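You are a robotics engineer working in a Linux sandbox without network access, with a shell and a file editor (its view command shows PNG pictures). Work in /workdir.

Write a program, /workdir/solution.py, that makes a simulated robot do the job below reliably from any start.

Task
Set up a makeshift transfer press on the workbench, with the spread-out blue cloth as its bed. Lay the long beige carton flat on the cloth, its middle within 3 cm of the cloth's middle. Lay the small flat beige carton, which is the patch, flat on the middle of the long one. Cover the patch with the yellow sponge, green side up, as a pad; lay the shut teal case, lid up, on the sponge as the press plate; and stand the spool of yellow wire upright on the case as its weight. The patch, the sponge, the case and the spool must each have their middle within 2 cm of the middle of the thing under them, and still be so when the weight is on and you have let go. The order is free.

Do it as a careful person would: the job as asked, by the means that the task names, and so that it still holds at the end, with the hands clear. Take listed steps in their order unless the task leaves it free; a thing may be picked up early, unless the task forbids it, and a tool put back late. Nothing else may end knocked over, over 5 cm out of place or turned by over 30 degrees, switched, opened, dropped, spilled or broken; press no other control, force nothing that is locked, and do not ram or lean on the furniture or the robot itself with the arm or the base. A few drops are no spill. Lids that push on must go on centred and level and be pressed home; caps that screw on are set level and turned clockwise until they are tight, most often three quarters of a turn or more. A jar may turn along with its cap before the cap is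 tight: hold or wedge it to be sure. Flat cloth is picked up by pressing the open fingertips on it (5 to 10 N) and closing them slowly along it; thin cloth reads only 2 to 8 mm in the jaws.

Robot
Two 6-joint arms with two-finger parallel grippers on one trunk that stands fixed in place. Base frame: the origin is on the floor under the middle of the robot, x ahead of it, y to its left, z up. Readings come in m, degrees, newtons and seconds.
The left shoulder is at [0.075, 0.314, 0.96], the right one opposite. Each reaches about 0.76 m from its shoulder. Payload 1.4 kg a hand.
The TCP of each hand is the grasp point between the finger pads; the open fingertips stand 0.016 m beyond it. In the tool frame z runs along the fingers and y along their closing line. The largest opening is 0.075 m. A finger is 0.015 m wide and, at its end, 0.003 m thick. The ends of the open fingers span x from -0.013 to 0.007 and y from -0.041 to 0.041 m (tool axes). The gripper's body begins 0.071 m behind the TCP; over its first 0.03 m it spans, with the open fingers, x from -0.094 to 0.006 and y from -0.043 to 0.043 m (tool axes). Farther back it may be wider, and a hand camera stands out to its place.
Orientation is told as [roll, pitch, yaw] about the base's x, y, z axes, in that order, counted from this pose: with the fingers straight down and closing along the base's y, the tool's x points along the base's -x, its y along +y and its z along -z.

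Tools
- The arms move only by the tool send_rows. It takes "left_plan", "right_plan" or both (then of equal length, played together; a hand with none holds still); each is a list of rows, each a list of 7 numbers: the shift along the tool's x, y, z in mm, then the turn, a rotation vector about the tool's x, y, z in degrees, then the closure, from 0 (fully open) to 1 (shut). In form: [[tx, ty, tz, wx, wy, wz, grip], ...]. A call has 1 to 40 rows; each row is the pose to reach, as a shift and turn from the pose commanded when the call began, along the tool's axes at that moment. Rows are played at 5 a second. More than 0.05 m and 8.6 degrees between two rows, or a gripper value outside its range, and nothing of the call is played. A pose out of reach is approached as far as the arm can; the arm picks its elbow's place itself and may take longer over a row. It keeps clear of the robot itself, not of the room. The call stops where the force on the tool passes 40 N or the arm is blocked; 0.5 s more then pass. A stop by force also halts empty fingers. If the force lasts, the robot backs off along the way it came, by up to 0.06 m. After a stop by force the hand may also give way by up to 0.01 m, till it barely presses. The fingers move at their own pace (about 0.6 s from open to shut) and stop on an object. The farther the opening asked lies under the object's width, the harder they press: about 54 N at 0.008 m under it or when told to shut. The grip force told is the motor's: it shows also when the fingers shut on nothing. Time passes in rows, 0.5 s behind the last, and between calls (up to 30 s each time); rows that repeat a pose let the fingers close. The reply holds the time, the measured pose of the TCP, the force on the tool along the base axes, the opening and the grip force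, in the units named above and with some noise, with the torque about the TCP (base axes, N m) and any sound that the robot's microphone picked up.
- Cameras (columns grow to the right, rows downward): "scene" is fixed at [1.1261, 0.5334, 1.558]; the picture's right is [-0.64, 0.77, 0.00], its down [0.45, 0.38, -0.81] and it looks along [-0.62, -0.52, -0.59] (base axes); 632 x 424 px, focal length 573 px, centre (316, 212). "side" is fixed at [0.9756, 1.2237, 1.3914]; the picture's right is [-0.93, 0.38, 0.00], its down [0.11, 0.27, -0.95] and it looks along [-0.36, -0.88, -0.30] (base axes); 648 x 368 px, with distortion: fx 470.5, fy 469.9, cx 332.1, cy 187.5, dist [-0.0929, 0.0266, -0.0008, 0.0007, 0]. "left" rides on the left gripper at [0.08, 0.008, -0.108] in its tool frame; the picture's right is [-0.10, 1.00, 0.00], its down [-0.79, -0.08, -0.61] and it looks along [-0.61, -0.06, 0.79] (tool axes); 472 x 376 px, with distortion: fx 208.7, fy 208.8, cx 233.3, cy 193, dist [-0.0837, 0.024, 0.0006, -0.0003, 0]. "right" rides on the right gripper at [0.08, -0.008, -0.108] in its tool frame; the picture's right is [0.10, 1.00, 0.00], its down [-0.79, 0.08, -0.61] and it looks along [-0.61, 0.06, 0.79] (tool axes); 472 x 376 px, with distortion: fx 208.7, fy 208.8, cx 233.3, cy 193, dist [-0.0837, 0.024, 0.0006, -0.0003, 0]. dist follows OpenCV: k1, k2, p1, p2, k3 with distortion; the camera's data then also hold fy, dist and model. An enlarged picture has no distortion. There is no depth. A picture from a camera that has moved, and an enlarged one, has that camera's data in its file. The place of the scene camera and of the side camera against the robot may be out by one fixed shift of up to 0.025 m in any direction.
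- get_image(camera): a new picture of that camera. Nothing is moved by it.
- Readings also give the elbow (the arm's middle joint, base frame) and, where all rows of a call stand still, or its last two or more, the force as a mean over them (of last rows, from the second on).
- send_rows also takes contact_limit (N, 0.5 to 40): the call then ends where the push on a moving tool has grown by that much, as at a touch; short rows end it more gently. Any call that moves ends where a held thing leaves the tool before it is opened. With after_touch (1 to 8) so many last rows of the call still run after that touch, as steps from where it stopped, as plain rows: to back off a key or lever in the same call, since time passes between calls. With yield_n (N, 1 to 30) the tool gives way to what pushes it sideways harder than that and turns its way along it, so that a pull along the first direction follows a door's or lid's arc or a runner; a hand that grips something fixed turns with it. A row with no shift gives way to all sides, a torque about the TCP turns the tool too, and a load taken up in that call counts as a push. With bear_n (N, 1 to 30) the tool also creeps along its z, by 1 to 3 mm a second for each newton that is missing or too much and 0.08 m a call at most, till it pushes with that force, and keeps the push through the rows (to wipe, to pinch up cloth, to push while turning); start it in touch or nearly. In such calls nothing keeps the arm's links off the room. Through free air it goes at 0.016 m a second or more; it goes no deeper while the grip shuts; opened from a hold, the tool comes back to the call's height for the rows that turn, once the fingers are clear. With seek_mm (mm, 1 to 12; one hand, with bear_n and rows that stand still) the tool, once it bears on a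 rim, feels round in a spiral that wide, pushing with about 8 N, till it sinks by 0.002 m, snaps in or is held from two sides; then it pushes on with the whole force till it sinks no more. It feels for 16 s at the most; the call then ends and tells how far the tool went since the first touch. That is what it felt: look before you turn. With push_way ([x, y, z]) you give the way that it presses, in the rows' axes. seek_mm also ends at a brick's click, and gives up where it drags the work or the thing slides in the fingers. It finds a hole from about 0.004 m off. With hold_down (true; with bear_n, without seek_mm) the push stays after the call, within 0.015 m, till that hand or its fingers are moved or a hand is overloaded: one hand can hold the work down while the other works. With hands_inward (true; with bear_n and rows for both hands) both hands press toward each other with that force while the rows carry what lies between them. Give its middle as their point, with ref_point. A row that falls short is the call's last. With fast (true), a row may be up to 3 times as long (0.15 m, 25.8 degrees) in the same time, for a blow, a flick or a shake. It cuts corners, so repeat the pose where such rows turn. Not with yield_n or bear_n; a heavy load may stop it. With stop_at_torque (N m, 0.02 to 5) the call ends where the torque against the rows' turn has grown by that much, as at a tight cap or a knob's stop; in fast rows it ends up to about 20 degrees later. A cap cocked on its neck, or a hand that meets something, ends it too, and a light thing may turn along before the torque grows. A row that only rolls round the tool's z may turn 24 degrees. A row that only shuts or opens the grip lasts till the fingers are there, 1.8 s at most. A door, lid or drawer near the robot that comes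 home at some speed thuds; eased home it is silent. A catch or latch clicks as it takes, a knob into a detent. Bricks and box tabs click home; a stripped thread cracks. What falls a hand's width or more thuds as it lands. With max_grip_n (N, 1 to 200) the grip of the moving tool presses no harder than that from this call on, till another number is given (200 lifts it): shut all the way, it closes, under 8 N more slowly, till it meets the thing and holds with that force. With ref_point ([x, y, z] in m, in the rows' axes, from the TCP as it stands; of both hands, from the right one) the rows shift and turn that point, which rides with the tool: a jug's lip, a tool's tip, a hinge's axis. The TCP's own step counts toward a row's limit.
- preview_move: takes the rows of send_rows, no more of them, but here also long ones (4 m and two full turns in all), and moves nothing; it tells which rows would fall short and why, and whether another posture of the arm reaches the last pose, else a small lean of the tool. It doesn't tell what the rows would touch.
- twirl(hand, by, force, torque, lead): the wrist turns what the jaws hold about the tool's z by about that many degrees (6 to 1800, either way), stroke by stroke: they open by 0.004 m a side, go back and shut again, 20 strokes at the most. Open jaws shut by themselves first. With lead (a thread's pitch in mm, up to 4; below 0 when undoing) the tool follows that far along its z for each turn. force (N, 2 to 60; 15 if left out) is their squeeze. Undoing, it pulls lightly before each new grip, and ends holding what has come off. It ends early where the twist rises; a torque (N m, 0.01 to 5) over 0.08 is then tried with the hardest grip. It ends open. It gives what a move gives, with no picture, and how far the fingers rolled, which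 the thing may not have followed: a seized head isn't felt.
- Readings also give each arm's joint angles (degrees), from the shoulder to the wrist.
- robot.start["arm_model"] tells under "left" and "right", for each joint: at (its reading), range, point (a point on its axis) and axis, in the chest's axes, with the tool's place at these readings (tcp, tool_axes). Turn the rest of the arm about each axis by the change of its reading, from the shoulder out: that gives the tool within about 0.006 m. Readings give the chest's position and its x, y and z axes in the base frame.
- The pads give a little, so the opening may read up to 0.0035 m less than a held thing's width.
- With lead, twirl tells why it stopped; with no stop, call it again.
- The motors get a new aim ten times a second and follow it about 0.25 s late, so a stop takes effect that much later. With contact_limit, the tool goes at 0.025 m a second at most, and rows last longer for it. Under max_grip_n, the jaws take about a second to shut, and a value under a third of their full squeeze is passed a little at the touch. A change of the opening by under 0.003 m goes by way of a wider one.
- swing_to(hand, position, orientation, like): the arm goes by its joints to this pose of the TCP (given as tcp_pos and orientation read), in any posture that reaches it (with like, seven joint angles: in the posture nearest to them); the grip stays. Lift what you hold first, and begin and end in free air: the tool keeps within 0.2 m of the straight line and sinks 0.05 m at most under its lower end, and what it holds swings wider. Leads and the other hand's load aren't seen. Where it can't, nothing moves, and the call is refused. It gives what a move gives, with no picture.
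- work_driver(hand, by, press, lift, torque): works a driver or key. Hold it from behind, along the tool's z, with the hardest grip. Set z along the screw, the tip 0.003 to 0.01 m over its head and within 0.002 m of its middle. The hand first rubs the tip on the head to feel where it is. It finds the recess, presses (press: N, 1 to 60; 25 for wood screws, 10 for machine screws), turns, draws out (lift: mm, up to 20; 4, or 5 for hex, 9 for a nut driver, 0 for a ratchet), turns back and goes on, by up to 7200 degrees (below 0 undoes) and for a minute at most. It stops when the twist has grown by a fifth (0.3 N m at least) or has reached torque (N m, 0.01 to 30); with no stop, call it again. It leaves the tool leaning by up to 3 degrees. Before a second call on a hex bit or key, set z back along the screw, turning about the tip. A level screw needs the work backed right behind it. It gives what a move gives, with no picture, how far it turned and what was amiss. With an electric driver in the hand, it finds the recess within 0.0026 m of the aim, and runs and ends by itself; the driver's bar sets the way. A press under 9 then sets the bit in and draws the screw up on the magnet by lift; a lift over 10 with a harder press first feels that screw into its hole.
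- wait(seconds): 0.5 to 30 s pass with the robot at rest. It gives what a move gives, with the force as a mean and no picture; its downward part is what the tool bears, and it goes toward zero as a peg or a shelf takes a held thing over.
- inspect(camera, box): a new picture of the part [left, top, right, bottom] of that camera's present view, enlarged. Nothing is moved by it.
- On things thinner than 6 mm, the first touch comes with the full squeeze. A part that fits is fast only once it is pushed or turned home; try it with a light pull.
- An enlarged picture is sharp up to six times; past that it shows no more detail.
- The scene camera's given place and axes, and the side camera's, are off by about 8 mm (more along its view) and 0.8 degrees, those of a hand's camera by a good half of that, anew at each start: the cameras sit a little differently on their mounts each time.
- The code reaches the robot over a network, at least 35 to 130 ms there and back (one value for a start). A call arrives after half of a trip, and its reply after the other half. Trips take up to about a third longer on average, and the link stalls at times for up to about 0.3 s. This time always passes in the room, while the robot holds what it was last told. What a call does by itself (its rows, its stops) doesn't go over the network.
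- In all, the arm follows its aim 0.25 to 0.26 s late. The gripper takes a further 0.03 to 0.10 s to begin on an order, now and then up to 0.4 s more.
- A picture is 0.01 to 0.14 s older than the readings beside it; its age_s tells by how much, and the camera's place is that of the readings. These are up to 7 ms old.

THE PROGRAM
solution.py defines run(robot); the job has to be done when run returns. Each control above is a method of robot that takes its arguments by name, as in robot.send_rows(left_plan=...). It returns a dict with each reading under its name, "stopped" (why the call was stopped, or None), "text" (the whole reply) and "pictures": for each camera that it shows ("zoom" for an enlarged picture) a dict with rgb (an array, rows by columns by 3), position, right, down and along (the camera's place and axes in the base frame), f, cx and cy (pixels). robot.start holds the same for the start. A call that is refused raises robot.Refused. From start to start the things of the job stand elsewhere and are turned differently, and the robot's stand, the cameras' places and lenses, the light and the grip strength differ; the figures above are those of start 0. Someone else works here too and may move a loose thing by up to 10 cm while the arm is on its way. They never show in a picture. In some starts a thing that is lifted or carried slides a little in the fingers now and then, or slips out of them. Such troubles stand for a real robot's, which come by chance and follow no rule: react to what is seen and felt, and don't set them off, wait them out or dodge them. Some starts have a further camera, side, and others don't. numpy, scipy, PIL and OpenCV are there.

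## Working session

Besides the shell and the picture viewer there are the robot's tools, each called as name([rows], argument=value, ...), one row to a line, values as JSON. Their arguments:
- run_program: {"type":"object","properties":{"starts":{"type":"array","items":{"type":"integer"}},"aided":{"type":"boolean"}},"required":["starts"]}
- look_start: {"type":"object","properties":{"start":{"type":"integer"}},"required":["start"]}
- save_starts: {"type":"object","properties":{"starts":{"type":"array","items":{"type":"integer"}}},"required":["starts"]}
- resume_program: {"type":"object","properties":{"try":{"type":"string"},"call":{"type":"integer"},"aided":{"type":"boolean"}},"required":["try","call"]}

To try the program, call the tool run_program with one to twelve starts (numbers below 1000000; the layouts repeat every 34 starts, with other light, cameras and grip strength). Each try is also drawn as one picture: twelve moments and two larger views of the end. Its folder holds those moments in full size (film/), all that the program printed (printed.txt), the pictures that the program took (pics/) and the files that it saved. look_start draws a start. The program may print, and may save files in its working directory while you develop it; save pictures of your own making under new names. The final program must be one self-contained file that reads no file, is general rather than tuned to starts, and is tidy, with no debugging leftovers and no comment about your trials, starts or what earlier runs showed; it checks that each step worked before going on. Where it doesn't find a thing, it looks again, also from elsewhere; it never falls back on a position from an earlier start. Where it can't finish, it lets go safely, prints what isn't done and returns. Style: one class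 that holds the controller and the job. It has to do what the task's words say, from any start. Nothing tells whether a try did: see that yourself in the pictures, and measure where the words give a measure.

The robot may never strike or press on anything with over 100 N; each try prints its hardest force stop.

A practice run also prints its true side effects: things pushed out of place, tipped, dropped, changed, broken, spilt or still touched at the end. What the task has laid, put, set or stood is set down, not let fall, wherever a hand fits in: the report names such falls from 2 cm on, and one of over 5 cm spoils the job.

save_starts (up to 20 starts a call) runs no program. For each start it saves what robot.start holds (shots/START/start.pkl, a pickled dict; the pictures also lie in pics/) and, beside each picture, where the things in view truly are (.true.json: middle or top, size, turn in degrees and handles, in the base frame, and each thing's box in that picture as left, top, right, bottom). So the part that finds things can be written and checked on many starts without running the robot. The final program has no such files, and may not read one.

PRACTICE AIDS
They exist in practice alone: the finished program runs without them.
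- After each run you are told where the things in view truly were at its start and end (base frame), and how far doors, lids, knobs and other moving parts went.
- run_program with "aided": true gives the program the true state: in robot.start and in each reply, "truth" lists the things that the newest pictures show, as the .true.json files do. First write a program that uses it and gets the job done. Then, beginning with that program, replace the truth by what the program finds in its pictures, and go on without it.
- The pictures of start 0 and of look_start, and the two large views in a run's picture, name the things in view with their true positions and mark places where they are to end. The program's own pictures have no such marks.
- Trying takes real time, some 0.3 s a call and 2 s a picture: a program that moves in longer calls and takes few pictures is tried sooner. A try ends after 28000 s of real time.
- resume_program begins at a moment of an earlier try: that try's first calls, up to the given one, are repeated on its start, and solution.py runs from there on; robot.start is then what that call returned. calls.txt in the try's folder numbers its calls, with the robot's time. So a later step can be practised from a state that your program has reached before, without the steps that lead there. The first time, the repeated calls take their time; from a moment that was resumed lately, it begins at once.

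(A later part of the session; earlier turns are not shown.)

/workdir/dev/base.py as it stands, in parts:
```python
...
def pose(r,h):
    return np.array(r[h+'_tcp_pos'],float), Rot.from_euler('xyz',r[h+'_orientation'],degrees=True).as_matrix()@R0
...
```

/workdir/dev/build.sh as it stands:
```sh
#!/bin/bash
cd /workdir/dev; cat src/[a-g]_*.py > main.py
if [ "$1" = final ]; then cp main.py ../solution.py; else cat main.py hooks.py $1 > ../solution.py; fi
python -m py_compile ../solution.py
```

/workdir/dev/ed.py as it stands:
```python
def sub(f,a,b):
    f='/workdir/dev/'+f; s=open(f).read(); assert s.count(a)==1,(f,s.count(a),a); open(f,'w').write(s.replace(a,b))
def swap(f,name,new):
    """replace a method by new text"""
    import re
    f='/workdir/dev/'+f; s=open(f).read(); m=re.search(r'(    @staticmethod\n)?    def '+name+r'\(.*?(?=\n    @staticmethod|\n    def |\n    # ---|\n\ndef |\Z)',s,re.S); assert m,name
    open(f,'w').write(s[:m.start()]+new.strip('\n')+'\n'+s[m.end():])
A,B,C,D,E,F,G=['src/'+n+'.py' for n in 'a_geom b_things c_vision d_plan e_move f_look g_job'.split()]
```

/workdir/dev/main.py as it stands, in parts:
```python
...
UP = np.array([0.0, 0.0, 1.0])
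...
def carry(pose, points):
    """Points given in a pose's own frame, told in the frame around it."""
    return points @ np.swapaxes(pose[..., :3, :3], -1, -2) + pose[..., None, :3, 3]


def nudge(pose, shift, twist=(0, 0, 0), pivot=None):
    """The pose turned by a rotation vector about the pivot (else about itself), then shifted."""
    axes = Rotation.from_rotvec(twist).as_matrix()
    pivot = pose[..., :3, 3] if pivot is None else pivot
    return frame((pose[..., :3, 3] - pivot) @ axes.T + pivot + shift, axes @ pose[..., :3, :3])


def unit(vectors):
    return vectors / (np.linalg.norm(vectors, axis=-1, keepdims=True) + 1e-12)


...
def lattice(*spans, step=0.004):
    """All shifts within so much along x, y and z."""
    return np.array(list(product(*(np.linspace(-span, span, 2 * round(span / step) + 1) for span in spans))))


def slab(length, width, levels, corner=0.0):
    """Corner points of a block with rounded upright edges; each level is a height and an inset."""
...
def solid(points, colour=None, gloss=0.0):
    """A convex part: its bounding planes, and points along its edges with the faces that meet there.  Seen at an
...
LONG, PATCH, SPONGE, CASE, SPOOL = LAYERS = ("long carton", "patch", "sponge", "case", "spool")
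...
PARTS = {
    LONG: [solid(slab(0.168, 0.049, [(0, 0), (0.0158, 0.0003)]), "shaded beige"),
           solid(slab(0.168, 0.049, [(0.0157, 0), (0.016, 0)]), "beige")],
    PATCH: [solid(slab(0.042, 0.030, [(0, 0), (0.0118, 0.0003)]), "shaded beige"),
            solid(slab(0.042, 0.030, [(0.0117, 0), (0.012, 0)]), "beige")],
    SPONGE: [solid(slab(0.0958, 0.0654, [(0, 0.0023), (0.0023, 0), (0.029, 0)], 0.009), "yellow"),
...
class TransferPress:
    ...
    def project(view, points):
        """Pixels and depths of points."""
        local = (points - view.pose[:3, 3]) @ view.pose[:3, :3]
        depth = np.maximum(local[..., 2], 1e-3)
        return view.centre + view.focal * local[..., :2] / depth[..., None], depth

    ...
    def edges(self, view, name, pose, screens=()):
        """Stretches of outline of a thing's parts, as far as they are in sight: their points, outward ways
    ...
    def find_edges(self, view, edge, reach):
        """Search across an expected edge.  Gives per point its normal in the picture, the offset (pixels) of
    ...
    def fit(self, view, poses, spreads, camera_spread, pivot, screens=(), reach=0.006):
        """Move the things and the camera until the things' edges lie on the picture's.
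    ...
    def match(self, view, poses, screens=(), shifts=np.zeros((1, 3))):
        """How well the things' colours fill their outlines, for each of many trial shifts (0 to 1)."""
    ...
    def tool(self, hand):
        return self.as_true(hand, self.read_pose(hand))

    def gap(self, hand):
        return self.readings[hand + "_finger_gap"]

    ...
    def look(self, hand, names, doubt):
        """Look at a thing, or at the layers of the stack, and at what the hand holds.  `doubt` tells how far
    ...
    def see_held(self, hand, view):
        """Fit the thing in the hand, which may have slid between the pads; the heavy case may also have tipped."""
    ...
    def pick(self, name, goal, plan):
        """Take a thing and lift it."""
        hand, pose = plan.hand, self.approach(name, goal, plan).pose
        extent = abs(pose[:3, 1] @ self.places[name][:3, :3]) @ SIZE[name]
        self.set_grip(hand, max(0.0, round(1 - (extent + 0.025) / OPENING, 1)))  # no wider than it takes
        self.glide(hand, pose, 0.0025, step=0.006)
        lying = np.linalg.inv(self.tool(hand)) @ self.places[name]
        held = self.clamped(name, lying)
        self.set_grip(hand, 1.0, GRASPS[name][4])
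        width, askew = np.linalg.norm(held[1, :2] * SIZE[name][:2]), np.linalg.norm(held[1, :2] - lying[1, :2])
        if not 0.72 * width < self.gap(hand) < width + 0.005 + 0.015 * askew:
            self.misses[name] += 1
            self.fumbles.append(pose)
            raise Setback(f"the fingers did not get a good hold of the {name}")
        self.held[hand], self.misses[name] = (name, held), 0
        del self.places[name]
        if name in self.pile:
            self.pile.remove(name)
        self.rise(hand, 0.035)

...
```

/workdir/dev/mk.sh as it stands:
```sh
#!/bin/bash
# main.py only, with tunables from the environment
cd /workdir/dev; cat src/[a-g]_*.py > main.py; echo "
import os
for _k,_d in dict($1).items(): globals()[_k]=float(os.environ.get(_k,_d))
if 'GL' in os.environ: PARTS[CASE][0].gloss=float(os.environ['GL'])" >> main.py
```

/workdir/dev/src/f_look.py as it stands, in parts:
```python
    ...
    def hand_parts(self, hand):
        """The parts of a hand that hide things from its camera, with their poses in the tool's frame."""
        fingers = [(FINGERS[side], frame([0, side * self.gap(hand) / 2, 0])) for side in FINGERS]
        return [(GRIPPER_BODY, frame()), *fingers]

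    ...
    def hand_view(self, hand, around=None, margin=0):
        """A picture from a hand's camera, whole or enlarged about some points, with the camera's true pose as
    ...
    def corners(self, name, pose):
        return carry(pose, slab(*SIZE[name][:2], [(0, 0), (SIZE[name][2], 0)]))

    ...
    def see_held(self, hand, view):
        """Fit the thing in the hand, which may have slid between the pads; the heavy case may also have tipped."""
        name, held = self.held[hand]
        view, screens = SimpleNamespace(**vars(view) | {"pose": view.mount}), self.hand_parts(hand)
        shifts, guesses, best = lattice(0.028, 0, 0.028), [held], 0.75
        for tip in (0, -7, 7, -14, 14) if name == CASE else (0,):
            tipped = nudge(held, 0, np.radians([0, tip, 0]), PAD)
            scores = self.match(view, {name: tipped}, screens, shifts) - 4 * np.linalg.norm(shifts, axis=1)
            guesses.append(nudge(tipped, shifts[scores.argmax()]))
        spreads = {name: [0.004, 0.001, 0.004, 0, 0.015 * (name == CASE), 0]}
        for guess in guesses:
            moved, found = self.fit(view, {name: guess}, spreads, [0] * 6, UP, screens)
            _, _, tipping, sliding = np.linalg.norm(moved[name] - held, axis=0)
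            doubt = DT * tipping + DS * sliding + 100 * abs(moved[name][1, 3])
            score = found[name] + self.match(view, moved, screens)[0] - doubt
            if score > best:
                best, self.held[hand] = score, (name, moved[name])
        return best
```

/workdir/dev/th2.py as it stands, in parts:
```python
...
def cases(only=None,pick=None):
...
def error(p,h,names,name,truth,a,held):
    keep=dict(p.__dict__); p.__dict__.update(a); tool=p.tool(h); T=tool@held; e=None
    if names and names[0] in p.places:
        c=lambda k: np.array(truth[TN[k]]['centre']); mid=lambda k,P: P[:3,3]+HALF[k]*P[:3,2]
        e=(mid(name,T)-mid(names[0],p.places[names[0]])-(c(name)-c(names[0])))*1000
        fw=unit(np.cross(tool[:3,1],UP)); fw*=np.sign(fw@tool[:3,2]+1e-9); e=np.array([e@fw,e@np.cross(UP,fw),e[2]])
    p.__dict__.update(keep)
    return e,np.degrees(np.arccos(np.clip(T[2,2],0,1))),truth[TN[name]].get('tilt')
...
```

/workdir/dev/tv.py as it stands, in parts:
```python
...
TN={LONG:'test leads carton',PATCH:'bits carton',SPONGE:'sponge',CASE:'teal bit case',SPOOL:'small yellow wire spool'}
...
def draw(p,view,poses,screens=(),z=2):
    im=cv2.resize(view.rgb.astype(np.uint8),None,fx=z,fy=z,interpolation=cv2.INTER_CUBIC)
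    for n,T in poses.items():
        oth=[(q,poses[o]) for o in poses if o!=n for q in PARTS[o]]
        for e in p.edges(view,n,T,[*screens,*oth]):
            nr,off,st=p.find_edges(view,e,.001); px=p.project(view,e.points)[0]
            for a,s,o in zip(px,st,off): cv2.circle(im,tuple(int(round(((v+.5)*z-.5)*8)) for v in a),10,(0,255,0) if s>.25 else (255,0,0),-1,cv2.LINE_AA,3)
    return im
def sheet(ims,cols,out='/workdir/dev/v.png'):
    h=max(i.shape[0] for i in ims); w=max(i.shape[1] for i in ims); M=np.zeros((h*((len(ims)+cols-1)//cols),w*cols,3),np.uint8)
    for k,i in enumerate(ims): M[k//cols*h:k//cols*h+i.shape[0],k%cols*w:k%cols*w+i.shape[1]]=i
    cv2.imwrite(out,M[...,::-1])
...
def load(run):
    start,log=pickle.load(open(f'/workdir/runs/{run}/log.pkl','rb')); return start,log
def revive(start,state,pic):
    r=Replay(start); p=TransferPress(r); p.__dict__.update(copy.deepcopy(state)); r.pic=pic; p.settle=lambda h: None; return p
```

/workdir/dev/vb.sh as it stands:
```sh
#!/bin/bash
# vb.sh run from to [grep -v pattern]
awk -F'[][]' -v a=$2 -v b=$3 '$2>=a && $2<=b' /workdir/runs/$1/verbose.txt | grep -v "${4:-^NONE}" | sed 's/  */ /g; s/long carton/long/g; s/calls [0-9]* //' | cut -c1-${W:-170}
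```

```bash
cd /workdir/dev; cat > p3.py <<'E'
from ed import *
sub(F,'''        shifts, guesses, best = lattice(0.028, 0, 0.028), [held], 0.75
''','''        shifts, sight, best = lattice(0.028, 0, 0.028), unit((held - view.pose)[:3, 3] * [1, 0, 1]), 0.75
        guesses = [nudge(held, farther * sight) for farther in (0, -0.009, 0.009, -0.018)]
''')
E
python p3.py; ./mk.sh "DS=10,DT=.8"; (T=6 python th2.py patch; T=7 python th2.py spool) > a.txt & (T=6 python th2.py sponge; T=6 python th2.py case;  T=7 python th2.py "long carton") > b.txt; wait; cat a.txt b.txt | cut -c1-220
```

```text
032_11:51 patch err [-2.5  1.  -0.2] tilt 1/7 moved [ 3.5 -0.1 -0.2] 1.5688954864977078
032_11:55 patch err [-0.7 -0.2  1.8] tilt 1/7 moved [-0.5 -0.4 -4.6] 1.2560065448569024
032_17:60 patch err [ 7.   1.4 -1.7] tilt 1/0 moved [ 1.2  0.1 -0.9] 1.4662758455899274
032_23:62 patch err [ 8.4 -0.7 -1.6] tilt 0/1 moved [ 1.1 -0.  -1.9] 1.2415413173378105
032_24:72 patch err [ 7.3 -0.1 -1.4] tilt 1/1 moved [-1.6 -0.1  1.9] 1.5471347056950004
032_49:102 patch err [10.1  0.1 -2.7] tilt 0/0 moved [-3.7 -0.2  6. ] 1.570222318250797
032_50:57 patch err [ 6.8  0.4 -0.8] tilt 1/1 moved [ 0.4 -0.2  0.1] 1.6968302955717525
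033_209:74 patch err [-6.6  0.7  1.4] tilt 1/1 moved [ 0.1 -0.1 -2.1] 1.5119138835406354
033_210:57 patch err [ 6.   0.  -0.9] tilt 0/1 moved [-2.5 -0.2  4.1] 1.6552958988685338
036_222:89 patch err [ 7.6  1.7 -2. ] tilt 3/3 moved [ 0.6 -0.1  0.3] 1.6378057739705705
036_224:77 patch err [ 7.2  1.2 -1.8] tilt 4/3 moved [-5.5 -0.3  8. ] 1.4615507117378996
037_213:77 patch err [-6.1  0.1  0.4] tilt 1/5 moved [ 4.1  0.2 -5.2] 1.5600568086563869
037_213:82 patch err [ 6.6  0.1 -4.8] tilt 2/6 moved [-4.7  0.   1.3] 1.1929560202745193
037_215:58 patch err [ 5.3 -0.4 -3.6] tilt 3/1 moved [-1.2  0.   1.6] 1.392000107870925
037_221:67 patch err [11.4  1.9 -0.5] tilt 1/1 moved [ 1.7  2.2 -3.7] 1.0570863689514574
037_221:72 patch err [13.6  0.6 -2.9] tilt 1/0 moved [ 2.   0.9 -3.9] 1.0799420470492143
037_221:103 patch err [ 6.8 -1.  -3.3] tilt 1/1 moved [ 0.7 -0.   2.5] 1.7016849216422703
037_94:64 patch err [16.5 -1.6 -1.7] tilt 2/4 moved [-2.  -0.2  0.8] 1.4308556605005336
037_94:68 patch err [15.9 -2.3 -0.2] tilt 2/2 moved [-0.  -0.1 -0.1] 1.4057399513073225
043_1024:310 patch err [ -2.7 -63.4  40.3] tilt 1/18 moved [ 1.6 -0.2  1.5] 0.8097495368755898
043_1024:314 patch err None tilt 1/17 moved [0. 0. 0.] 0.75
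043_1039:59 patch err [-6.9  1.4  2.7] tilt 0/7 moved [ 3.5  0.1 -4.4] 1.363846784567277
043_1071:76 patch err [17.5 -0.7 -3.3] tilt 1/0 moved [-1.3 -1.   0.3] 1.0699147314025708
043_1071:80 patch err [15.6 -2.7 -1.8] tilt 2/1 moved [-0.2 -0.2  0.5] 0.9985711990055371
043_1073:56 patch err [-6.9  0.4  2. ] tilt 0/6 moved [ 2.9 -0.  -3. ] 1.5326358610178075
patch 131 median [ 1.5  0.1 -0.7 -0.2] rms [4.6 5.6 3.8 2.3]
patch scores [1.08, 1.4, 1.52] [(0.75, '043_1024:314'), (0.75, '043_1024:318'), (0.81, '043_1024:310'), (0.95, '032_23:57'), (1.0, '043_1071:80'), (1.06, '037_221:67')]
032_31:177 spool err [-6.8  3.2  0.1] tilt 0/1 moved [-0.5  0.1 -0.2] 1.4325930938086169
032_6:157 spool err [-18.6 -10.9   8.4] tilt 2/0 moved [ 2.7  0.7 -3.2] 1.3106317008621942
033_207:185 spool err [-8.7 -0.6  0.8] tilt 1/2 moved [-0.4  1.8 -0.9] 0.867829397101294
033_212:156 spool err [-7.5 -0.8  1.8] tilt 1/0 moved [ 2.2  0.4 -1. ] 1.8039201800704083
036_226:201 spool err [ 4.5 -5.6 -1.9] tilt 1/1 moved [1.7 0.3 3.3] 1.3490432832293886
036_235:142 spool err [-9.2  4.3  0. ] tilt 0/0 moved [ 1.2  0.  -0.2] 1.417213850537371
037_213:184 spool err [ 8.5 -0.3 -3.6] tilt 1/1 moved [-1.7 -0.6  4.7] 1.2620809160594098
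037_215:142 spool err [ 5.8 -5.8 -1.1] tilt 1/1 moved [-1.7  0.2  4.1] 1.2959481342242494
spool 115 median [-1.3 -0.6 -0.8 -0.4] rms [3.7 1.9 1.6 0.7]
spool scores [1.14, 1.26, 1.37] [(0.87, '033_207:185'), (0.93, '033_207:189'), (1.06, '033_204:169'), (1.07, '036_219:172'), (1.12, '033_204:165'), (1.13, '036_224:197')]
032_31:91 sponge err [-8.7  0.5  2.8] tilt 2/None moved [ 1.4 -0.   1.9] 1.885796600746853
033_212:103 sponge err [-8.2  0.7  0.2] tilt 1/None moved [2.3 0.3 2.4] 1.9312939851674438
036_226:147 sponge err [ 8.  -4.2 -1.9] tilt 1/None moved [1.4 0.3 0.6] 1.9351060290149817
036_235:89 sponge err [-7.2  1.1  0.5] tilt 1/None moved [0.7 0.  1.2] 1.9308884165488052
043_1071:136 sponge err [-7.2  2.2  0.2] tilt 2/None moved [ 1.3  0.  -0.5] 1.9033316871269044
sponge 119 median [-1.4 -0.6 -0.9  0.7] rms [2.8 1.2 1.3 0.8]
sponge scores [1.45, 1.84, 1.89] [(1.17, '033_204:111'), (1.22, '032_50:125'), (1.25, '033_207:132'), (1.29, '033_207:136'), (1.3, '032_50:121'), (1.3, '033_204:116')]
032_31:153 case err [ 6.9 -0.  -0.3] tilt 0/1 moved [0.3 0.  0.1] 1.9778502418902697
043_1030:183 case err [-5.8 -0.5  2.6] tilt 2/2 moved [-0.6  0.  -2.2] 1.973376762061828
043_1030:188 case err [-7.1 -1.2 -0.1] tilt 0/0 moved [-0.2 -0.   0.3] 1.9723590128155444
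case 130 median [-0.4  0.2  0.1 -0.3] rms [2.2 1.1 1.  1. ]
case scores [1.61, 1.83, 1.9] [(1.47, '043_1024:140'), (1.53, '036_230:180'), (1.54, '032_6:130'), (1.56, '037_94:159'), (1.58, '043_1018:119'), (1.58, '043_1024:144')]
032_24:33 long c err None tilt 1/7 moved [-1.9  0.1 -2. ] 0.9865789381779534
036_220:38 long c err None tilt 1/6 moved [-2.4  0.1  0.7] 1.129111797738927
036_222:48 long c err None tilt 1/6 moved [-3.3 -0.2  0.3] 1.416153476967539
043_1006:33 long c err None tilt 0/9 moved [0. 0. 0.] 0.75
long carton scores [1.02, 1.28, 1.53] [(0.75, '043_1006:33'), (0.81, '033_212:29'), (0.91, '033_209:48'), (0.92, '033_209:45'), (0.92, '043_1058:1221'), (0.97, '032_49:43')]
```

```bash
cd /workdir/dev; cat > t21.py <<'E'
from th2 import *
ims=[]
for tag,p,h,names,name,truth,a in cases(None,sys.argv[1:]):
    held=p.held[h][1]; v=p.hand_view(h,p.corners(name,p.tool(h)@held),20); v.pose=v.mount; scr=p.hand_parts(h); sight=unit((held-v.pose)[:3,3]*[1,0,1])
    print(tag,'gap',p.gap(h),p.mount_errors[h]*1000)
    for d in (0,-.008,-.016,-.022):
        g=nudge(held,d*sight); moved,found=p.fit(v,{name:g},{name:[.004,float(os.environ.get('SY',.001)),.004,0,0,0]},[0]*6,UP,scr); m=moved[name]
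        print('  ',d,m[:3,3]*1000,round(found[name],2),p.match(v,moved,scr).round(2),error(p,h,names,name,truth,a,m)[0])
        im=draw(p,v,moved,scr,z=2); px=p.project(v,p.corners(name,held))[0]*2; c=(px.min(0)+px.max(0))/2; r=max(np.ptp(px,axis=0).max()*.85,60)
        M=np.array([[180/r,0,180-c[0]*180/r],[0,180/r,130-c[1]*180/r]]); ims.append(np.clip(cv2.warpAffine(im,M,(360,260))*1.4,0,255).astype(np.uint8))
sheet(ims,4)
E
python t21.py 037_94:64 037_221:67 032_23:62 032_49:102
```

```text
032_23:62 gap 0.0415 [-6.8  2.4 12.6]
   0 [12.8  0.3 12.8] 0.78 [0.5] [ 8.4 -0.7 -1.6]
   -0.008 [15.6 -0.4  7.6] 0.87 [0.5] [ 2.7 -1.3 -0.1]
   -0.016 [16.7 -0.5  5.4] 0.64 [0.5] [ 0.3 -1.4  0.7]
   -0.022 [17.2 -0.3  4.4] 0.62 [0.5] [-0.8 -1.2  1. ]
032_49:102 gap 0.0294 [ 4.7  0.5 -1.9]
   0 [ 8.9 -0.1 18.5] 0.81 [0.7] [ 4.   0.2 -1.4]
   -0.008 [10.8  0.2 15.7] 0.8 [0.7] [ 0.8  0.6 -0.6]
   -0.016 [13.4  0.6 11.8] 0.7 [0.7] [-3.8  1.   0.5]
   -0.022 [17.9  0.3  5.1] 0.55 [0.4] [-11.6   0.6   2.5]
037_221:67 gap 0.0313 [-3.  -2.   8.1]
   0 [ 9.6  1.2 19.5] 0.62 [0.5] [19.1  0.9 -2.3]
   -0.008 [12.9  2.1 13. ] 0.77 [0.5] [12.1  1.8 -0.7]
   -0.016 [16.6  3.5  6.7] 0.92 [0.6] [4.8 3.2 0.6]
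   -0.022 [18.4  3.6  3.8] 0.87 [0.6] [1.5 3.2 1. ]
037_94:64 gap 0.0301 [-5.4 -2.1  1.6]
   0 [ 9.7 -0.2 15.9] 0.85 [0.6] [16.5 -1.6 -1.7]
   -0.008 [11.9  0.5 12. ] 0.83 [0.6] [12.  -1.  -1.1]
   -0.016 [17.1  2.1  3.8] 0.8 [0.7] [ 2.3  0.7 -0.2]
   -0.022 [19.9  2.1 -0.2] 0.8 [0.6] [-2.5  0.6  0. ]
```

View /workdir/dev/v.png

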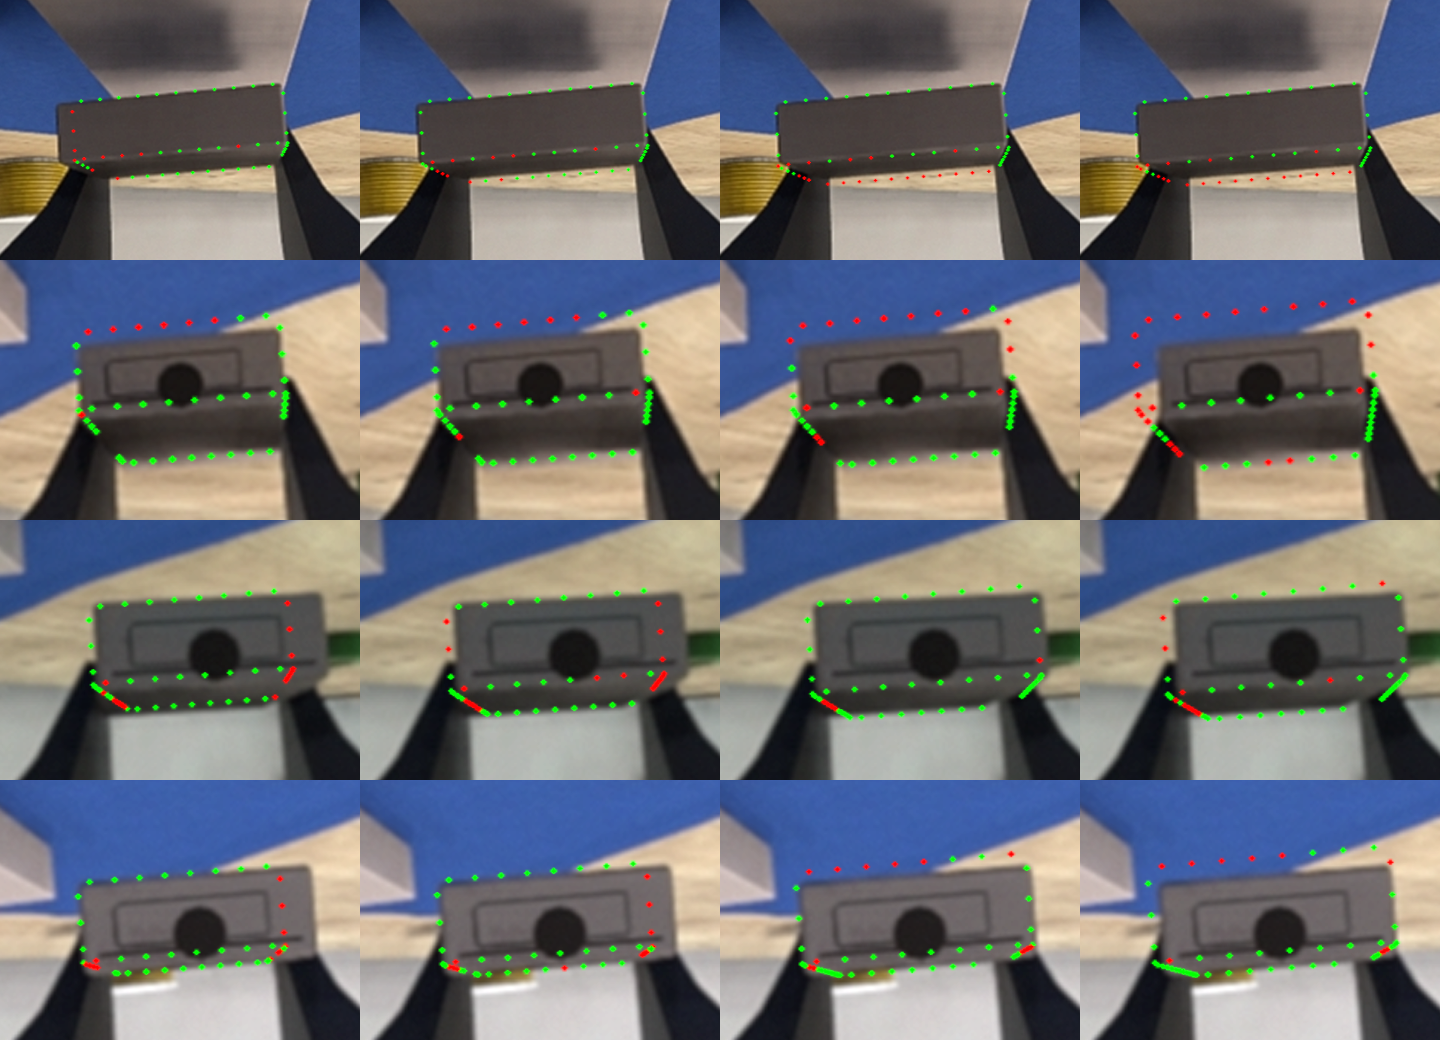

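```bash
cd /workdir/dev; cat > t22.py <<'E'
from th2 import *
from collections import Counter
C=Counter(); R=[]
for tag,p,h,names,name,truth,a in cases(PATCH):
    t=truth[TN[PATCH]]; C[tuple(t['size'])]+=1
    if not names or (t['tilt'] or 0)>2: continue
    held=a['held'][h][1]; e=error(p,h,names,name,truth,a,held)[0]
    if e is None or abs(e).max()>25: continue
    v=p.hand_view(h,p.corners(name,p.tool(h)@held),20); v.pose=v.mount; scr=p.hand_parts(h); sight=unit((held-v.pose)[:3,3]*[1,0,1])
    g=nudge(held,-e[0]/1000*sight)   # at the true depth
    # free only sideways to the line of sight, then measure each edge's offset
    for _ in range(3):
        m=p.fit(v,{name:g},{name:[.002,.002,.002,0,0,0]},[0]*6,UP,scr,0.003)[0][name]; g=nudge(m,-((m-g)[:3,3]@sight)*sight)
    out={'bot':[],'crease':[],'far':[],'L':[],'R':[]}
    for ed in p.edges(v,name,g,scr):
        nr,off,st=p.find_edges(v,ed,.003); d=p.project(v,ed.points)[1]; off=off*d/v.focal*1000; o=ed.outward@g[:3,:3]; loc=carry(np.linalg.inv(g),ed.points)
        for k in range(len(off)):
            if st[k]<.15: continue
            key='L' if ed.outward[k,1]>.9 else 'R' if ed.outward[k,1]<-.9 else 'crease' if ed.beyond else 'bot' if o[k,2]<-.9 else 'far' if o[k,2]>.9 else None
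            if key: out[key].append(off[k])
    r={k:np.median(x) if len(x)>1 else np.nan for k,x in out.items()}; side=abs(g[1,0])>.7
    gr=-unit(g[:3,3]+.012*g[:3,2]-v.pose[:3,3])@g[:3,2]
    R.append((side,gr,r['L']+r['R'],r['bot']+r['far'],r['bot']-r['crease']))
print(C); R=np.array(R,float)
for s in (0,1):
    for lo,hi in ((-1,.08),(.08,.16),(.16,.3),(.3,1)):
        q=R[(R[:,0]==s)&(R[:,1]>lo)&(R[:,1]<=hi)]
        if len(q): print('across length' if s else 'across width',lo,hi,len(q),'width, total height, face height excess',np.nanmedian(q[:,2:],0),np.nanstd(q[:,2:],0))
E
python t22.py 2>&1 | grep -v -i warn
```

```text
  if len(q): print('across length' if s else 'across width',lo,hi,len(q),'width, total height, face height excess',np.nanmedian(q[:,2:],0),np.nanstd(q[:,2:],0))
  var = nanvar(a, axis=axis, dtype=dtype, out=out, ddof=ddof,
Counter({(0.03, 0.042, 0.012): 143})
across width -1 0.08 10 width, total height, face height excess [-0.2 -0.8 -0.2] [0.3 0.2 1.4]
across width 0.08 0.16 9 width, total height, face height excess [-0.1 -0.8 -0.9] [0.4 0.5 1.3]
across width 0.16 0.3 19 width, total height, face height excess [ 0.  -1.2 -2.1] [0.4 0.7 1.1]
across width 0.3 1 24 width, total height, face height excess [0.1 nan nan] [0.4 nan nan]
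across length -1 0.08 4 width, total height, face height excess [ 0.1 -1.1 -1. ] [0.4 0.5 0.6]
across length 0.08 0.16 14 width, total height, face height excess [ 0.  -0.9  0.1] [0.6 0.5 0.9]
across length 0.16 0.3 16 width, total height, face height excess [-0.1 -0.7 -0.3] [0.7 0.4 0.2]
across length 0.3 1 12 width, total height, face height excess [ 0.  -0.9 -0.3] [0.7 0.5 0.2]
```

```bash
cd /workdir/dev; cat > mkpick.py <<'E'
from tv import *
for run in sorted(sum((glob.glob('/workdir/runs/'+a+'*') for a in sys.argv[1:]),[])):
    start,log=pickle.load(open(run+'/log.pkl','rb'))
    st={k:v for k,v in start.items() if k!='truth'}; st['pictures']={k:v for k,v in st['pictures'].items() if k!='side'}
    looks=[l for l in log if l[0]=='look']; L=[]
    for k in range(2,len(looks)):
        l1,l2,l3=looks[k-2:k+1]
        if l3[2]['held'] and not l2[2]['held'] and not l1[2]['held'] and l3[3][1] and l3[5] and len(l2[3][1])==1 and l1[3][1]==l2[3][1]: L.append((l1[1:],l2[1:],l3[1:]))
    pickle.dump((st,L),open('/workdir/dev/picks/'+run.split('/')[-1]+'.pkl','wb'))
E
mkdir -p picks; python mkpick.py 032 033 036 037 043; cat > th3.py <<'E'
# th3.py thing : replay both looks before a pick; error of the resulting hold against truth, then after see_held
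from th2 import *
E=[]
for f in sorted(glob.glob('/workdir/dev/picks/*.pkl')):
    st,L=pickle.load(open(f,'rb')); p=None
    for l1,l2,l3 in L:
        h=l3[2][0]; name,held=l3[1]['held'][h]
        if name!=sys.argv[1]: continue
        if p is None: p=revive(st,l1[1],l1[3])
        p.__dict__.update(copy.deepcopy(l1[1])); p.robot.pic=l1[3]; p.look(*l1[2]); errors,places=copy.deepcopy((p.errors,p.places))
        p.__dict__.update(copy.deepcopy(l2[1])); p.errors,p.places=errors,places; p.robot.pic=l2[3]; p.look(*l2[2])
        new=np.linalg.inv(p.tool(h))@p.places[name]; p.__dict__.update(copy.deepcopy(l2[5])); old=np.linalg.inv(p.tool(h))@p.places[name]
        flip=abs(new[:3,0]@old[:3,0])<.7
        guess=nudge(held,(new-old)[:3,3]*[1,0,1])
        p.__dict__.update(copy.deepcopy(l3[1])); p.robot.pic=l3[3]; e0=error(p,h,l3[2][1],name,l3[4],l3[5],held)[0]
        if e0 is None: continue
        e1=error(p,h,l3[2][1],name,l3[4],l3[5],guess)[0]
        p.held[h]=(name,guess); p.see_held(h,p.hand_view(h,p.corners(name,p.tool(h)@guess),20)); e2=error(p,h,l3[2][1],name,l3[4],l3[5],p.held[h][1])[0]
        if abs(e0[1])<25: E.append([e0[0],e1[0],e2[0]])
        if flip or abs(e1[0])>8 or abs(e2[0])>7: print(f.split('/')[-1][:-4],l2[0],l3[0],'FLIP'*int(flip),e0,e1,e2)
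print(len(E),'logged, replayed, seen: median',np.median(E,0),'rms',np.sqrt(np.mean(np.square(E),0)))
E
python - <<'E'
import sys; sys.path.insert(0,'/workdir/dev')
from ed import *
sub(F,'''        shifts, sight, best = lattice(0.028, 0, 0.028), unit((held - view.pose)[:3, 3] * [1, 0, 1]), 0.75
        guesses = [nudge(held, farther * sight) for farther in (0, -0.009, 0.009, -0.018)]
''','''        shifts, guesses, best = lattice(0.028, 0, 0.028), [held], 0.75
''')
E
./mk.sh "DS=10,DT=.8"; cat >> main.py <<'E'
if 'PH' in os.environ:
    _h=float(os.environ['PH']); PARTS[PATCH]=[solid(slab(0.042, 0.030, [(0, 0), (_h-.0002, 0.0003)]), "shaded beige"), solid(slab(0.042, 0.030, [(_h-.0003, 0), (_h, 0)]), "beige")]
E
PH=0.012 python th3.py patch > a.txt & PH=0.0112 python th3.py patch > b.txt; wait; cat a.txt; echo; cat b.txt
```

```text
032_start17 54 60  [ 8.4  1.3 -1.4] [ 8.4  1.3 -1.5] [ 3.5  1.1 -1.2]
032_start23 47 57  [ 9.1  0.3 -2.4] [ 9.   0.3 -2.5] [ 7.3  0.5 -0.2]
036_start240 68 76  [ 9.2  2.2 -0.6] [ 9.1  2.2 -1. ] [4.9 1.8 0. ]
037_start221 60 67  [15.4 -0.3 -1.6] [15.7 -0.3 -1.3] [24.8  0.3 -3.5]
037_start94 56 64  [14.7 -1.4 -2.8] [14.7 -1.4 -2.6] [14.9 -1.4 -1.5]
043_start1004 86 93  [11.3  1.7 -1.5] [12.1  1.7 -0.1] [ 6.2  1.4 -0.3]
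043_start1071 66 76  [16.5  0.4 -4.1] [16.4  0.4 -4.5] [18.8 -0.6 -3.4]
59 logged, replayed, seen: median [1.9 2.  1.6] rms [5.3 5.4 5.4]

033_start209 68 74  [-5.   0.8  0.1] [-9.8  0.8  2.1] [-2.7  0.8  0.5]
037_start221 60 67  [15.4 -0.3 -1.6] [12.1 -0.3  0.1] [15.3  1.4 -1.3]
037_start94 56 64  [14.7 -1.4 -2.8] [11.7 -1.4 -1.4] [11.7 -1.  -0.6]
043_start1004 86 93  [11.3  1.7 -1.5] [9.9 1.7 1.2] [2.4 1.5 0.7]
043_start1071 66 76 FLIP [16.5  0.4 -4.1] [7.3 0.4 0. ] [ 8.4 -0.9 -1.8]
59 logged, replayed, seen: median [1.9 1.4 0.1] rms [5.3 4.4 3.6]
```

```bash
cd /workdir/dev; (PH=0.0108 python th3.py patch; PH=0.0108 T=5 python th2.py patch) > a.txt & (PH=0.0104 python th3.py patch; PH=0.0112 T=5 python th2.py patch) > b.txt; wait; cut -c1-150 a.txt; echo; cut -c1-150 b.txt
```

```text
033_start209 68 74  [-5.   0.8  0.1] [-12.4   0.8   3.2] [-4.6  0.9  1.2]
033_start210 45 53  [-1.4 -0.3 -2.7] [-9.  -0.3  0.1] [-4.9 -0.3  0.3]
037_start221 60 67  [15.4 -0.3 -1.6] [ 9.5 -0.3  1.1] [8.5 2.8 0.2]
037_start94 56 64  [14.7 -1.4 -2.8] [11.2 -1.4 -1.1] [10.2 -0.7 -0.1]
043_start1004 86 93  [11.3  1.7 -1.5] [9.  1.7 1.8] [1.6 1.5 1. ]
043_start1071 66 76 FLIP [16.5  0.4 -4.1] [6.8 0.4 0.5] [ 6.7 -1.  -1.4]
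59 logged, replayed, seen: median [ 1.9  0.9 -0.5] rms [5.3 4.1 3. ]
032_11:51 patch err [-4.7  1.1  1. ] tilt 1/7 moved [ 4.6 -0.  -2.5] 1.5445168719341884
032_11:55 patch err [-1.4  0.1  3.1] tilt 1/7 moved [-0.8 -0.1 -6.1] 1.0655777172141245
032_50:57 patch err [5.1 0.4 0.5] tilt 1/1 moved [ 1.  -0.2 -2. ] 1.6755717092633753
033_204:62 patch err [-6.2  0.4  1.9] tilt 1/2 moved [ 2.   0.9 -5.3] 1.1570809674286429
037_221:67 patch err [17.   1.1 -1.5] tilt 1/1 moved [-1.1  1.4  1.2] 1.031421777405289
037_221:72 patch err [16.5  0.2 -3.1] tilt 1/0 moved [ 0.3  0.5 -1.6] 0.9655413918064191
037_94:64 patch err [12.1 -1.  -0.4] tilt 2/4 moved [-0.4  0.5 -3.5] 1.3879611814630581
037_94:68 patch err [10.4 -1.5  0.9] tilt 2/2 moved [ 2.1  0.7 -5.2] 1.3164488446519116
043_1024:310 patch err [ -2.2 -63.4  41.3] tilt 1/18 moved [ 0.5 -0.2  1.3] 0.8326829866959787
043_1024:314 patch err None tilt 1/17 moved [0. 0. 0.] 0.75
043_1039:59 patch err [-1.9  1.   0.1] tilt 0/7 moved [ 1.2 -0.3  0.7] 1.2683598407086227
043_1071:76 patch err [15.8 -0.7 -2.5] tilt 1/0 moved [-0.9 -1.1 -1.5] 1.045825058002634
043_1071:80 patch err [12.4 -2.8 -0.9] tilt 2/1 moved [ 0.9 -0.3 -2.7] 1.0174962225667115
043_1073:56 patch err [-3.6  0.2  0.5] tilt 0/6 moved [ 1.3 -0.3  0.2] 1.2824883814273582
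patch 131 median [-0.1  0.1  0.4 -0.2] rms [3.5 5.6 3.8 2.3]
patch scores [1.05, 1.38, 1.51] [(0.75, '043_1024:314'), (0.75, '043_1024:318'), (0.83, '043_1024:310'), (0.97, '037_221:72'), (1.02, '043_1071:80'), 

033_start209 68 74  [-5.   0.8  0.1] [-14.3   0.8   4.1] [-6.7  1.   1.8]
033_start210 45 53  [-1.4 -0.3 -2.7] [-8.9 -0.3  0.5] [-6.6 -0.4  0.7]
037_start94 56 64  [14.7 -1.4 -2.8] [ 9.9 -1.4 -0.5] [3.3 0.6 1.1]
043_start1004 86 93  [11.3  1.7 -1.5] [8.3 1.7 2.3] [1.4 1.4 1.3]
043_start1071 66 76 FLIP [16.5  0.4 -4.1] [6.9 0.4 0.9] [ 5.5 -1.  -1.1]
59 logged, replayed, seen: median [ 1.9  0.3 -1. ] rms [5.3 4.  2.9]
032_11:51 patch err [-2.8  1.  -0.1] tilt 1/7 moved [ 3.7 -0.1 -0.5] 1.5265075762887497
032_11:55 patch err [-1.1  0.2  2.6] tilt 1/7 moved [-0.7 -0.  -5.5] 1.2575912846313209
032_50:57 patch err [ 6.   0.3 -0. ] tilt 1/1 moved [ 0.6 -0.3 -1. ] 1.6761402495284428
033_201:89 patch err [ 6.2 -0.9 -1. ] tilt 1/0 moved [-2.3  0.1 -0.1] 1.7983526082656298
037_213:82 patch err [ 5.8  0.1 -3.7] tilt 2/6 moved [-4.5  0.  -0.1] 1.2837839194636633
037_221:67 patch err [20.2  0.8 -2.3] tilt 1/1 moved [-2.6  1.1  4.2] 1.0591918187447036
037_221:72 patch err [17.3  0.1 -3.5] tilt 1/0 moved [ 0.   0.4 -0.7] 0.9967000825971544
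037_94:64 patch err [13.  -1.1 -0.8] tilt 2/4 moved [-0.7  0.3 -2.5] 1.4377058724785465
037_94:68 patch err [11.6 -1.7  0.5] tilt 2/2 moved [ 1.7  0.5 -4. ] 1.3496104977244543
043_1004:93 patch err [5.  1.5 0.3] tilt 2/2 moved [ 2.7 -0.2 -6. ] 1.3132658515754774
043_1024:310 patch err [ -2.6 -63.4  41. ] tilt 1/18 moved [ 1.  -0.2  1.2] 0.8246776438498248
043_1024:314 patch err None tilt 1/17 moved [0. 0. 0.] 0.75
043_1039:59 patch err [-1.7  1.  -0.1] tilt 0/7 moved [ 1.1 -0.3  1. ] 1.2794616080716286
043_1071:76 patch err [16.6 -0.7 -2.8] tilt 1/0 moved [-1.2 -1.  -0.7] 1.0418050614927137
043_1071:80 patch err [13.1 -2.8 -1.1] tilt 2/1 moved [ 0.7 -0.3 -1.9] 0.9859843300194553
043_1073:56 patch err [-2.5  0.1 -0.1] tilt 0/6 moved [ 0.8 -0.4  1.4] 1.2770001016794057
patch 131 median [ 0.5  0.1  0.  -0.2] rms [3.9 5.6 3.8 2.3]
patch scores [1.04, 1.39, 1.51] [(0.75, '043_1024:314'), (0.75, '043_1024:318'), (0.82, '043_1024:310'), (0.97, '032_23:57'), (0.99, '043_1071:80'), (
```

```bash
cd /workdir/runs; cat 03[2367]_*/verbose.txt 043_*/verbose.txt | grep "grip .* (1.0, " | awk '{f=$5; gsub(/\)/,"",f); g[f]=g[f]" "$6} END{for(k in g) print k, g[k]}' | python -c "
import sys,numpy as np
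for l in sys.stdin:
    k,*v=l.split(); v=np.sort(np.array(v,float))*1000; print(k,len(v),v[:8].round(1),np.median(v).round(1),v[-6:].round(1))
"; cd /workdir/dev; W=140 ./vb.sh 043_start1058 30 100 'glide\|grip\|sponge\|case\|spool\|patch' | head -50
```

```text
7 61 [48.7 49.7 49.7 50.3 50.7 51.  51.7 51.9] 53.7 [54.7 55.  55.7 55.9 55.9 56. ]
10 39 [0. 0. 0. 0. 0. 0. 0. 0.] 0.1 [ 0.3  0.3  0.4  0.5  0.6 16.6]
15 87 [0.  0.  0.  0.  0.  0.  0.  0.1] 29.5 [41.5 41.5 41.5 41.7 48.3 49. ]
25 69 [25.3 25.4 49.3 49.4 49.4 49.4 49.4 49.4] 49.6 [49.9 49.9 49.9 49.9 49.9 50. ]
30 106 [ 0.   0.   0.  48.4 48.4 48.5 48.5 48.5] 48.9 [50.3 50.3 50.7 50.7 51.1 51.8]
35 58 [53.2 53.5 53.7 53.7 53.7 53.7 53.8 53.9] 54.8 [55.2 55.2 55.2 55.3 55.3 55.3]
[30] look left True err [ -9.7 -10.8 5.1] [ 1.5 -0.8 -1.5] {'long': 0.91}
[30] long [604.3 311.3 900. ] y-134 t0.0 TRUE [609. 317. 908.] y225 t0
[33] == put ['left', True] clock 46.1 real 48
[34] travel left [519.9 -76. 962.5] y141 t46.3 miss [-1.5 -1.6 2.6] slack 39 F [1.5, -1.9, 0.6] gap 0.049
[36] look left False err [ -9.7 -10.8 5.1] [ 1.5 -0.8 -1.5] {}
[36] held long 0.92 [11.5 -0.4 15.9] [520.8 -80.2 945.5] y141 t0.4 TRUE [526. -71. 952.] y140 t3
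[39] look left False err [ -9.7 -10.8 5.1] [ 1.5 -0.8 -1.5] {}
[39] held long 0.83 [11.5 -0.4 15.9] [522.9 -78.6 918.6] y141 t0.5 TRUE [527. -71. 926.] y139 t3
[48] look left True err [-10.1 -11.1 4.6] [-0.2 -2.3 0.2] {'long': 1.0}
[48] long [525.8 -80.4 906. ] y140 t0.0 TRUE [530. -73. 913.] y138 t0
[49] travel left [ 310. 300.4 1080. ] y-180 t28.0 miss [-1.1 -1.4 3.2] slack 27 F [1.9, -0.7, 2.3] gap 0.0749
[57] survey [523.8 -79.2] [0.526, -0.067, 0.903] []
[57] == look_around [] clock 74.5 real 95
[58] travel left [ 323.2 84.8 1060. ] y141 t22.0 miss [-0.7 1.8 -2.2] slack 24 F [-2.4, 2.2, -2.8] gap 0.0749
[62] == move ['long'] clock 81.8 real 101
[62] == pick ['long'] clock 81.8 real 101
[63] travel left [ 499.9 -47.5 1006.6] y139 t46.0 miss [ 1.6 -0.7 3.1] slack 39 F [-6.0, 4.5, -2.7] gap 0.0749
[65] look left True err [-10.5 -3. 5. ] [-0.5 -2.5 0.5] {'long': 1.0}
[65] long [526.1 -70.1 906. ] y140 t0.0 TRUE [530. -73. 913.] y138 t0
[68] look left True err [-8.2 1.2 4.7] [-0.3 -2.5 0.3] {'long': 1.0}
[68] long [526.1 -70.1 906. ] y140 t0.0 TRUE [530. -73. 913.] y138 t0
[71] == put ['left', True] clock 98.1 real 120
[72] travel left [519.4 -75.7 961.8] y141 t48.8 miss [-2.7 0.9 -2.2] slack 37 F [-6.1, 5.3, -2.8] gap 0.0486
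[74] look left False err [-8.2 1.2 4.7] [-0.3 -2.5 0.3] {}
[74] held long 0.86 [ 9.9 0.3 17.1] [521.6 -78.7 941.1] y141 t0.5 TRUE [524. -82. 948.] y139 t1
[77] look left False err [-8.2 1.2 4.7] [-0.3 -2.5 0.3] {}
[77] held long 0.83 [ 9.9 0.3 16.9] [524.3 -79.1 921.9] y141 t0.4 TRUE [525. -84. 929.] y139 t0
[85] look left True err [-7. 1. 4.3] [-0.4 -2.4 0.4] {'long': 1.0}
[85] long [523.9 -79.2 906. ] y140 t0.0 TRUE [525. -83. 913.] y139 t0
[86] travel left [ 310. 300.4 1080. ] y-180 t28.0 miss [-0.8 0.6 2.5] slack 27 F [1.0, -0.9, 1.8] gap 0.0749
[91] survey [523.6 -79.5] [0.526, -0.067, 0.903] []
[91] == look_around [] clock 119.2 real 151
[92] travel left [ 323.1 84.7 1060. ] y141 t22.0 miss [-1.4 1.2 0.2] slack 23 F [-4.6, 4.4, -6.0] gap 0.0749
[96] == move ['long'] clock 125.6 real 158
[96] == pick ['long'] clock 125.6 real 158
[97] travel left [ 499.4 -46.2 1006.6] y140 t46.0 miss [ 0.1 -2.6 1.9] slack 36 F [-5.2, 5.0, -2.0] gap 0.0749
[99] look left True err [-6.7 8.5 4.8] [-0.5 -2.5 0.5] {'long': 1.0}
[99] long [525.7 -68.6 906. ] y140 t0.0 TRUE [525. -83. 913.] y139 t0
```

```bash
cd /workdir/dev; cat > p4.py <<'E'
from ed import *
sub(B,'''    PATCH: [solid(slab(0.042, 0.030, [(0, 0), (0.0118, 0.0003)]), "shaded beige"),
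            solid(slab(0.042, 0.030, [(0.0117, 0), (0.012, 0)]), "beige")],''','''    PATCH: [solid(slab(0.042, 0.030, [(0, 0), (0.0108, 0.0003)]), "shaded beige"),
            solid(slab(0.042, 0.030, [(0.0107, 0), (0.011, 0)]), "beige")],''')
sub(F,'DT * tipping + DS * sliding','0.8 * tipping + 10 * sliding')
sub(F,'''(name, moved[name])
        return best
''','''(name, moved[name])
''')
sub(G,'''        if not 0.72 * width < self.gap(hand) < width + 0.005 + 0.015 * askew:''','''        if not -0.006 - 0.016 * (name == SPONGE) < self.gap(hand) - width < 0.005 + 0.015 * askew:''')
E
python p4.py; ./build.sh; ls /workdir/runs/043_start1058/pics | head -20 | tr '\n' ' '; cat > t23.py <<'E'
from tv import *
import json
rows=[]
for s in list(range(40))+list(range(1000,1100)):
    st=pickle.load(open(f'/workdir/shots/{s}/start.pkl','rb')); c=st['pictures']['scene']
    rows.append((s%34,s,np.round(c['position'],2).tolist()))
from itertools import groupby
for k,g in groupby(sorted(rows),lambda r:r[0]): print(k,*[f'{r[2]}' for r in g])
E
python t23.py | cut -c1-130
```

```text
000_left.json 000_left.png 000_right.json 000_right.png 000_scene.json 000_scene.png 000_side.json 000_side.png 008_scene.json 008_scene.png 009_zoom.json 009_zoom.png 010_zoom.json 010_zoom.png 011_zoom.json 011_zoom.png 012_zoom.json 012_zoom.png 013_zoom.json 013_zoom.png 0 [1.13, 0.53, 1.56] [1.1, 0.27, 1.72] [0.41, 0.78, 1.68] [1.03, 0.44, 1.72] [0.17, 0.81, 2.08]
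1 [1.24, -0.15, 1.5] [1.14, 0.07, 1.63] [1.18, -0.09, 1.59] [1.11, 0.1, 1.64] [1.03, 0.36, 1.59]
2 [1.04, 0.4, 1.48] [0.95, 0.12, 1.75] [1.02, 0.16, 1.68] [1.18, 0.02, 1.55] [0.94, 0.2, 1.73]
3 [1.31, 0.17, 1.92] [1.05, -0.09, 1.72] [1.52, 0.23, 1.64] [1.16, -0.27, 1.56] [1.02, 0.01, 1.74]
4 [0.85, 0.52, 1.73] [0.24, -0.54, 1.67] [0.23, -0.4, 1.77] [0.11, -0.52, 1.6] [0.03, -0.51, 2.04]
5 [1.33, -0.1, 1.51] [1.47, 0.29, 1.84] [1.23, 0.09, 1.63] [1.02, 0.42, 1.65] [0.57, 0.54, 1.68]
6 [1.18, -0.29, 1.51] [1.06, -0.29, 1.64] [1.13, -0.22, 1.6] [1.15, 0.12, 1.58]
7 [0.96, -0.15, 1.71] [0.81, 0.29, 1.72] [1.46, -0.23, 1.66] [0.96, -0.18, 1.71]
8 [1.17, -0.09, 1.52] [1.39, 0.14, 1.79] [0.44, 0.43, 1.75] [1.08, 0.33, 1.49]
9 [1.2, 0.29, 1.6] [1.04, 0.26, 1.77] [1.1, 0.13, 1.79] [1.33, 0.12, 1.54]
10 [0.96, 0.48, 1.65] [0.97, 0.36, 1.73] [0.62, 0.66, 1.59] [0.85, 0.68, 1.5]
11 [0.86, 0.59, 1.57] [1.2, -0.13, 1.58] [1.19, 0.0, 1.6] [0.82, 0.6, 1.58]
12 [1.05, -0.23, 1.64] [1.19, 0.07, 1.47] [1.3, -0.01, 1.92]
13 [1.05, 0.31, 1.6] [1.01, 0.79, 1.76] [1.19, -0.1, 1.54]
14 [0.95, 0.37, 1.68] [1.1, 0.2, 1.65] [1.03, 0.5, 1.49] [1.03, -0.08, 1.75]
15 [0.89, 0.57, 1.63] [1.16, -0.27, 1.7] [1.25, 0.19, 1.59] [0.8, 0.55, 1.7]
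16 [1.19, -0.22, 1.95] [0.91, -0.28, 1.69] [0.76, 0.43, 1.63] [0.86, 0.26, 1.69]
17 [0.94, 0.3, 1.73] [1.25, -0.06, 1.52] [0.58, 0.47, 1.75] [0.27, 0.4, 1.75]
18 [1.13, -0.01, 1.72] [0.83, 0.48, 1.67] [1.11, 0.4, 1.54] [1.2, -0.05, 1.66]
19 [1.02, -0.06, 1.62] [0.68, 0.41, 1.7] [1.53, 0.31, 2.12] [1.22, 0.02, 1.91]
20 [0.58, 0.57, 1.65] [0.88, 0.49, 1.61] [0.24, 0.45, 1.69] [0.9, 0.41, 1.68]
21 [0.92, 0.77, 2.0] [0.74, 0.69, 1.65] [1.09, 0.47, 1.63] [1.1, 0.37, 1.68]
22 [0.2, 0.43, 1.65] [0.7, 0.5, 1.69] [1.09, -0.08, 1.78] [1.3, 0.09, 1.53]
23 [0.89, 0.39, 1.64] [0.98, 0.35, 1.61] [0.86, 0.46, 1.6] [0.43, 0.42, 1.73]
24 [0.95, -0.3, 1.7] [1.09, 0.17, 1.58] [1.34, 0.38, 1.75] [1.08, 0.17, 1.6]
25 [1.04, -0.01, 1.68] [1.03, 0.39, 1.5] [1.18, 0.08, 1.48] [1.13, 0.05, 1.56]
26 [1.1, -0.32, 1.65] [0.98, 0.43, 1.59] [0.83, 0.59, 1.53] [1.09, 0.2, 1.64]
27 [1.21, -0.29, 1.49] [0.95, 0.27, 1.71] [1.1, 0.35, 2.03] [1.06, -0.08, 1.71]
28 [1.27, -0.15, 1.5] [0.96, 0.43, 1.66] [1.02, -0.2, 1.76] [0.75, 0.47, 1.73]
29 [1.2, 0.11, 1.61] [1.22, 0.39, 1.96] [1.05, -0.17, 1.76] [1.01, 0.38, 1.64]
30 [1.3, 0.37, 1.51] [0.39, 0.77, 1.69] [0.34, 0.69, 1.76] [1.12, 0.65, 1.53]
31 [0.99, 0.47, 1.45] [1.22, -0.06, 1.45] [1.18, -0.11, 1.51] [1.0, 0.4, 1.53]
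32 [1.1, -0.24, 1.57] [0.11, 0.37, 1.76] [0.66, 0.43, 1.75] [0.88, 0.4, 1.66]
33 [0.59, 0.44, 1.7] [1.15, -0.18, 1.57] [1.27, -0.2, 1.94] [1.12, 0.12, 1.58]
```

```bash
cd /workdir/dev; cat > t24.py <<'E'
from tv import *
ims=[]
for run in sorted(glob.glob('/workdir/runs/03[2367]_*')+glob.glob('/workdir/runs/043_*')):
    import json
    fs=sorted(glob.glob(run+'/pics/*_scene.json'))
    c=json.load(open(fs[0])); pos=c.get('position') or c
    if pos[0]<0.62:
        im=cv2.imread(fs[min(2,len(fs)-1)][:-4]+'png')[...,::-1].copy(); im=cv2.resize(im,(480,320)); cv2.putText(im,run.split('/')[-1]+str(np.round(pos,2)),(4,16),0,.5,(255,255,0)); ims.append(im)
print(len(ims)); sheet(ims[:12],3)
E
python t24.py
```

```text
11
```

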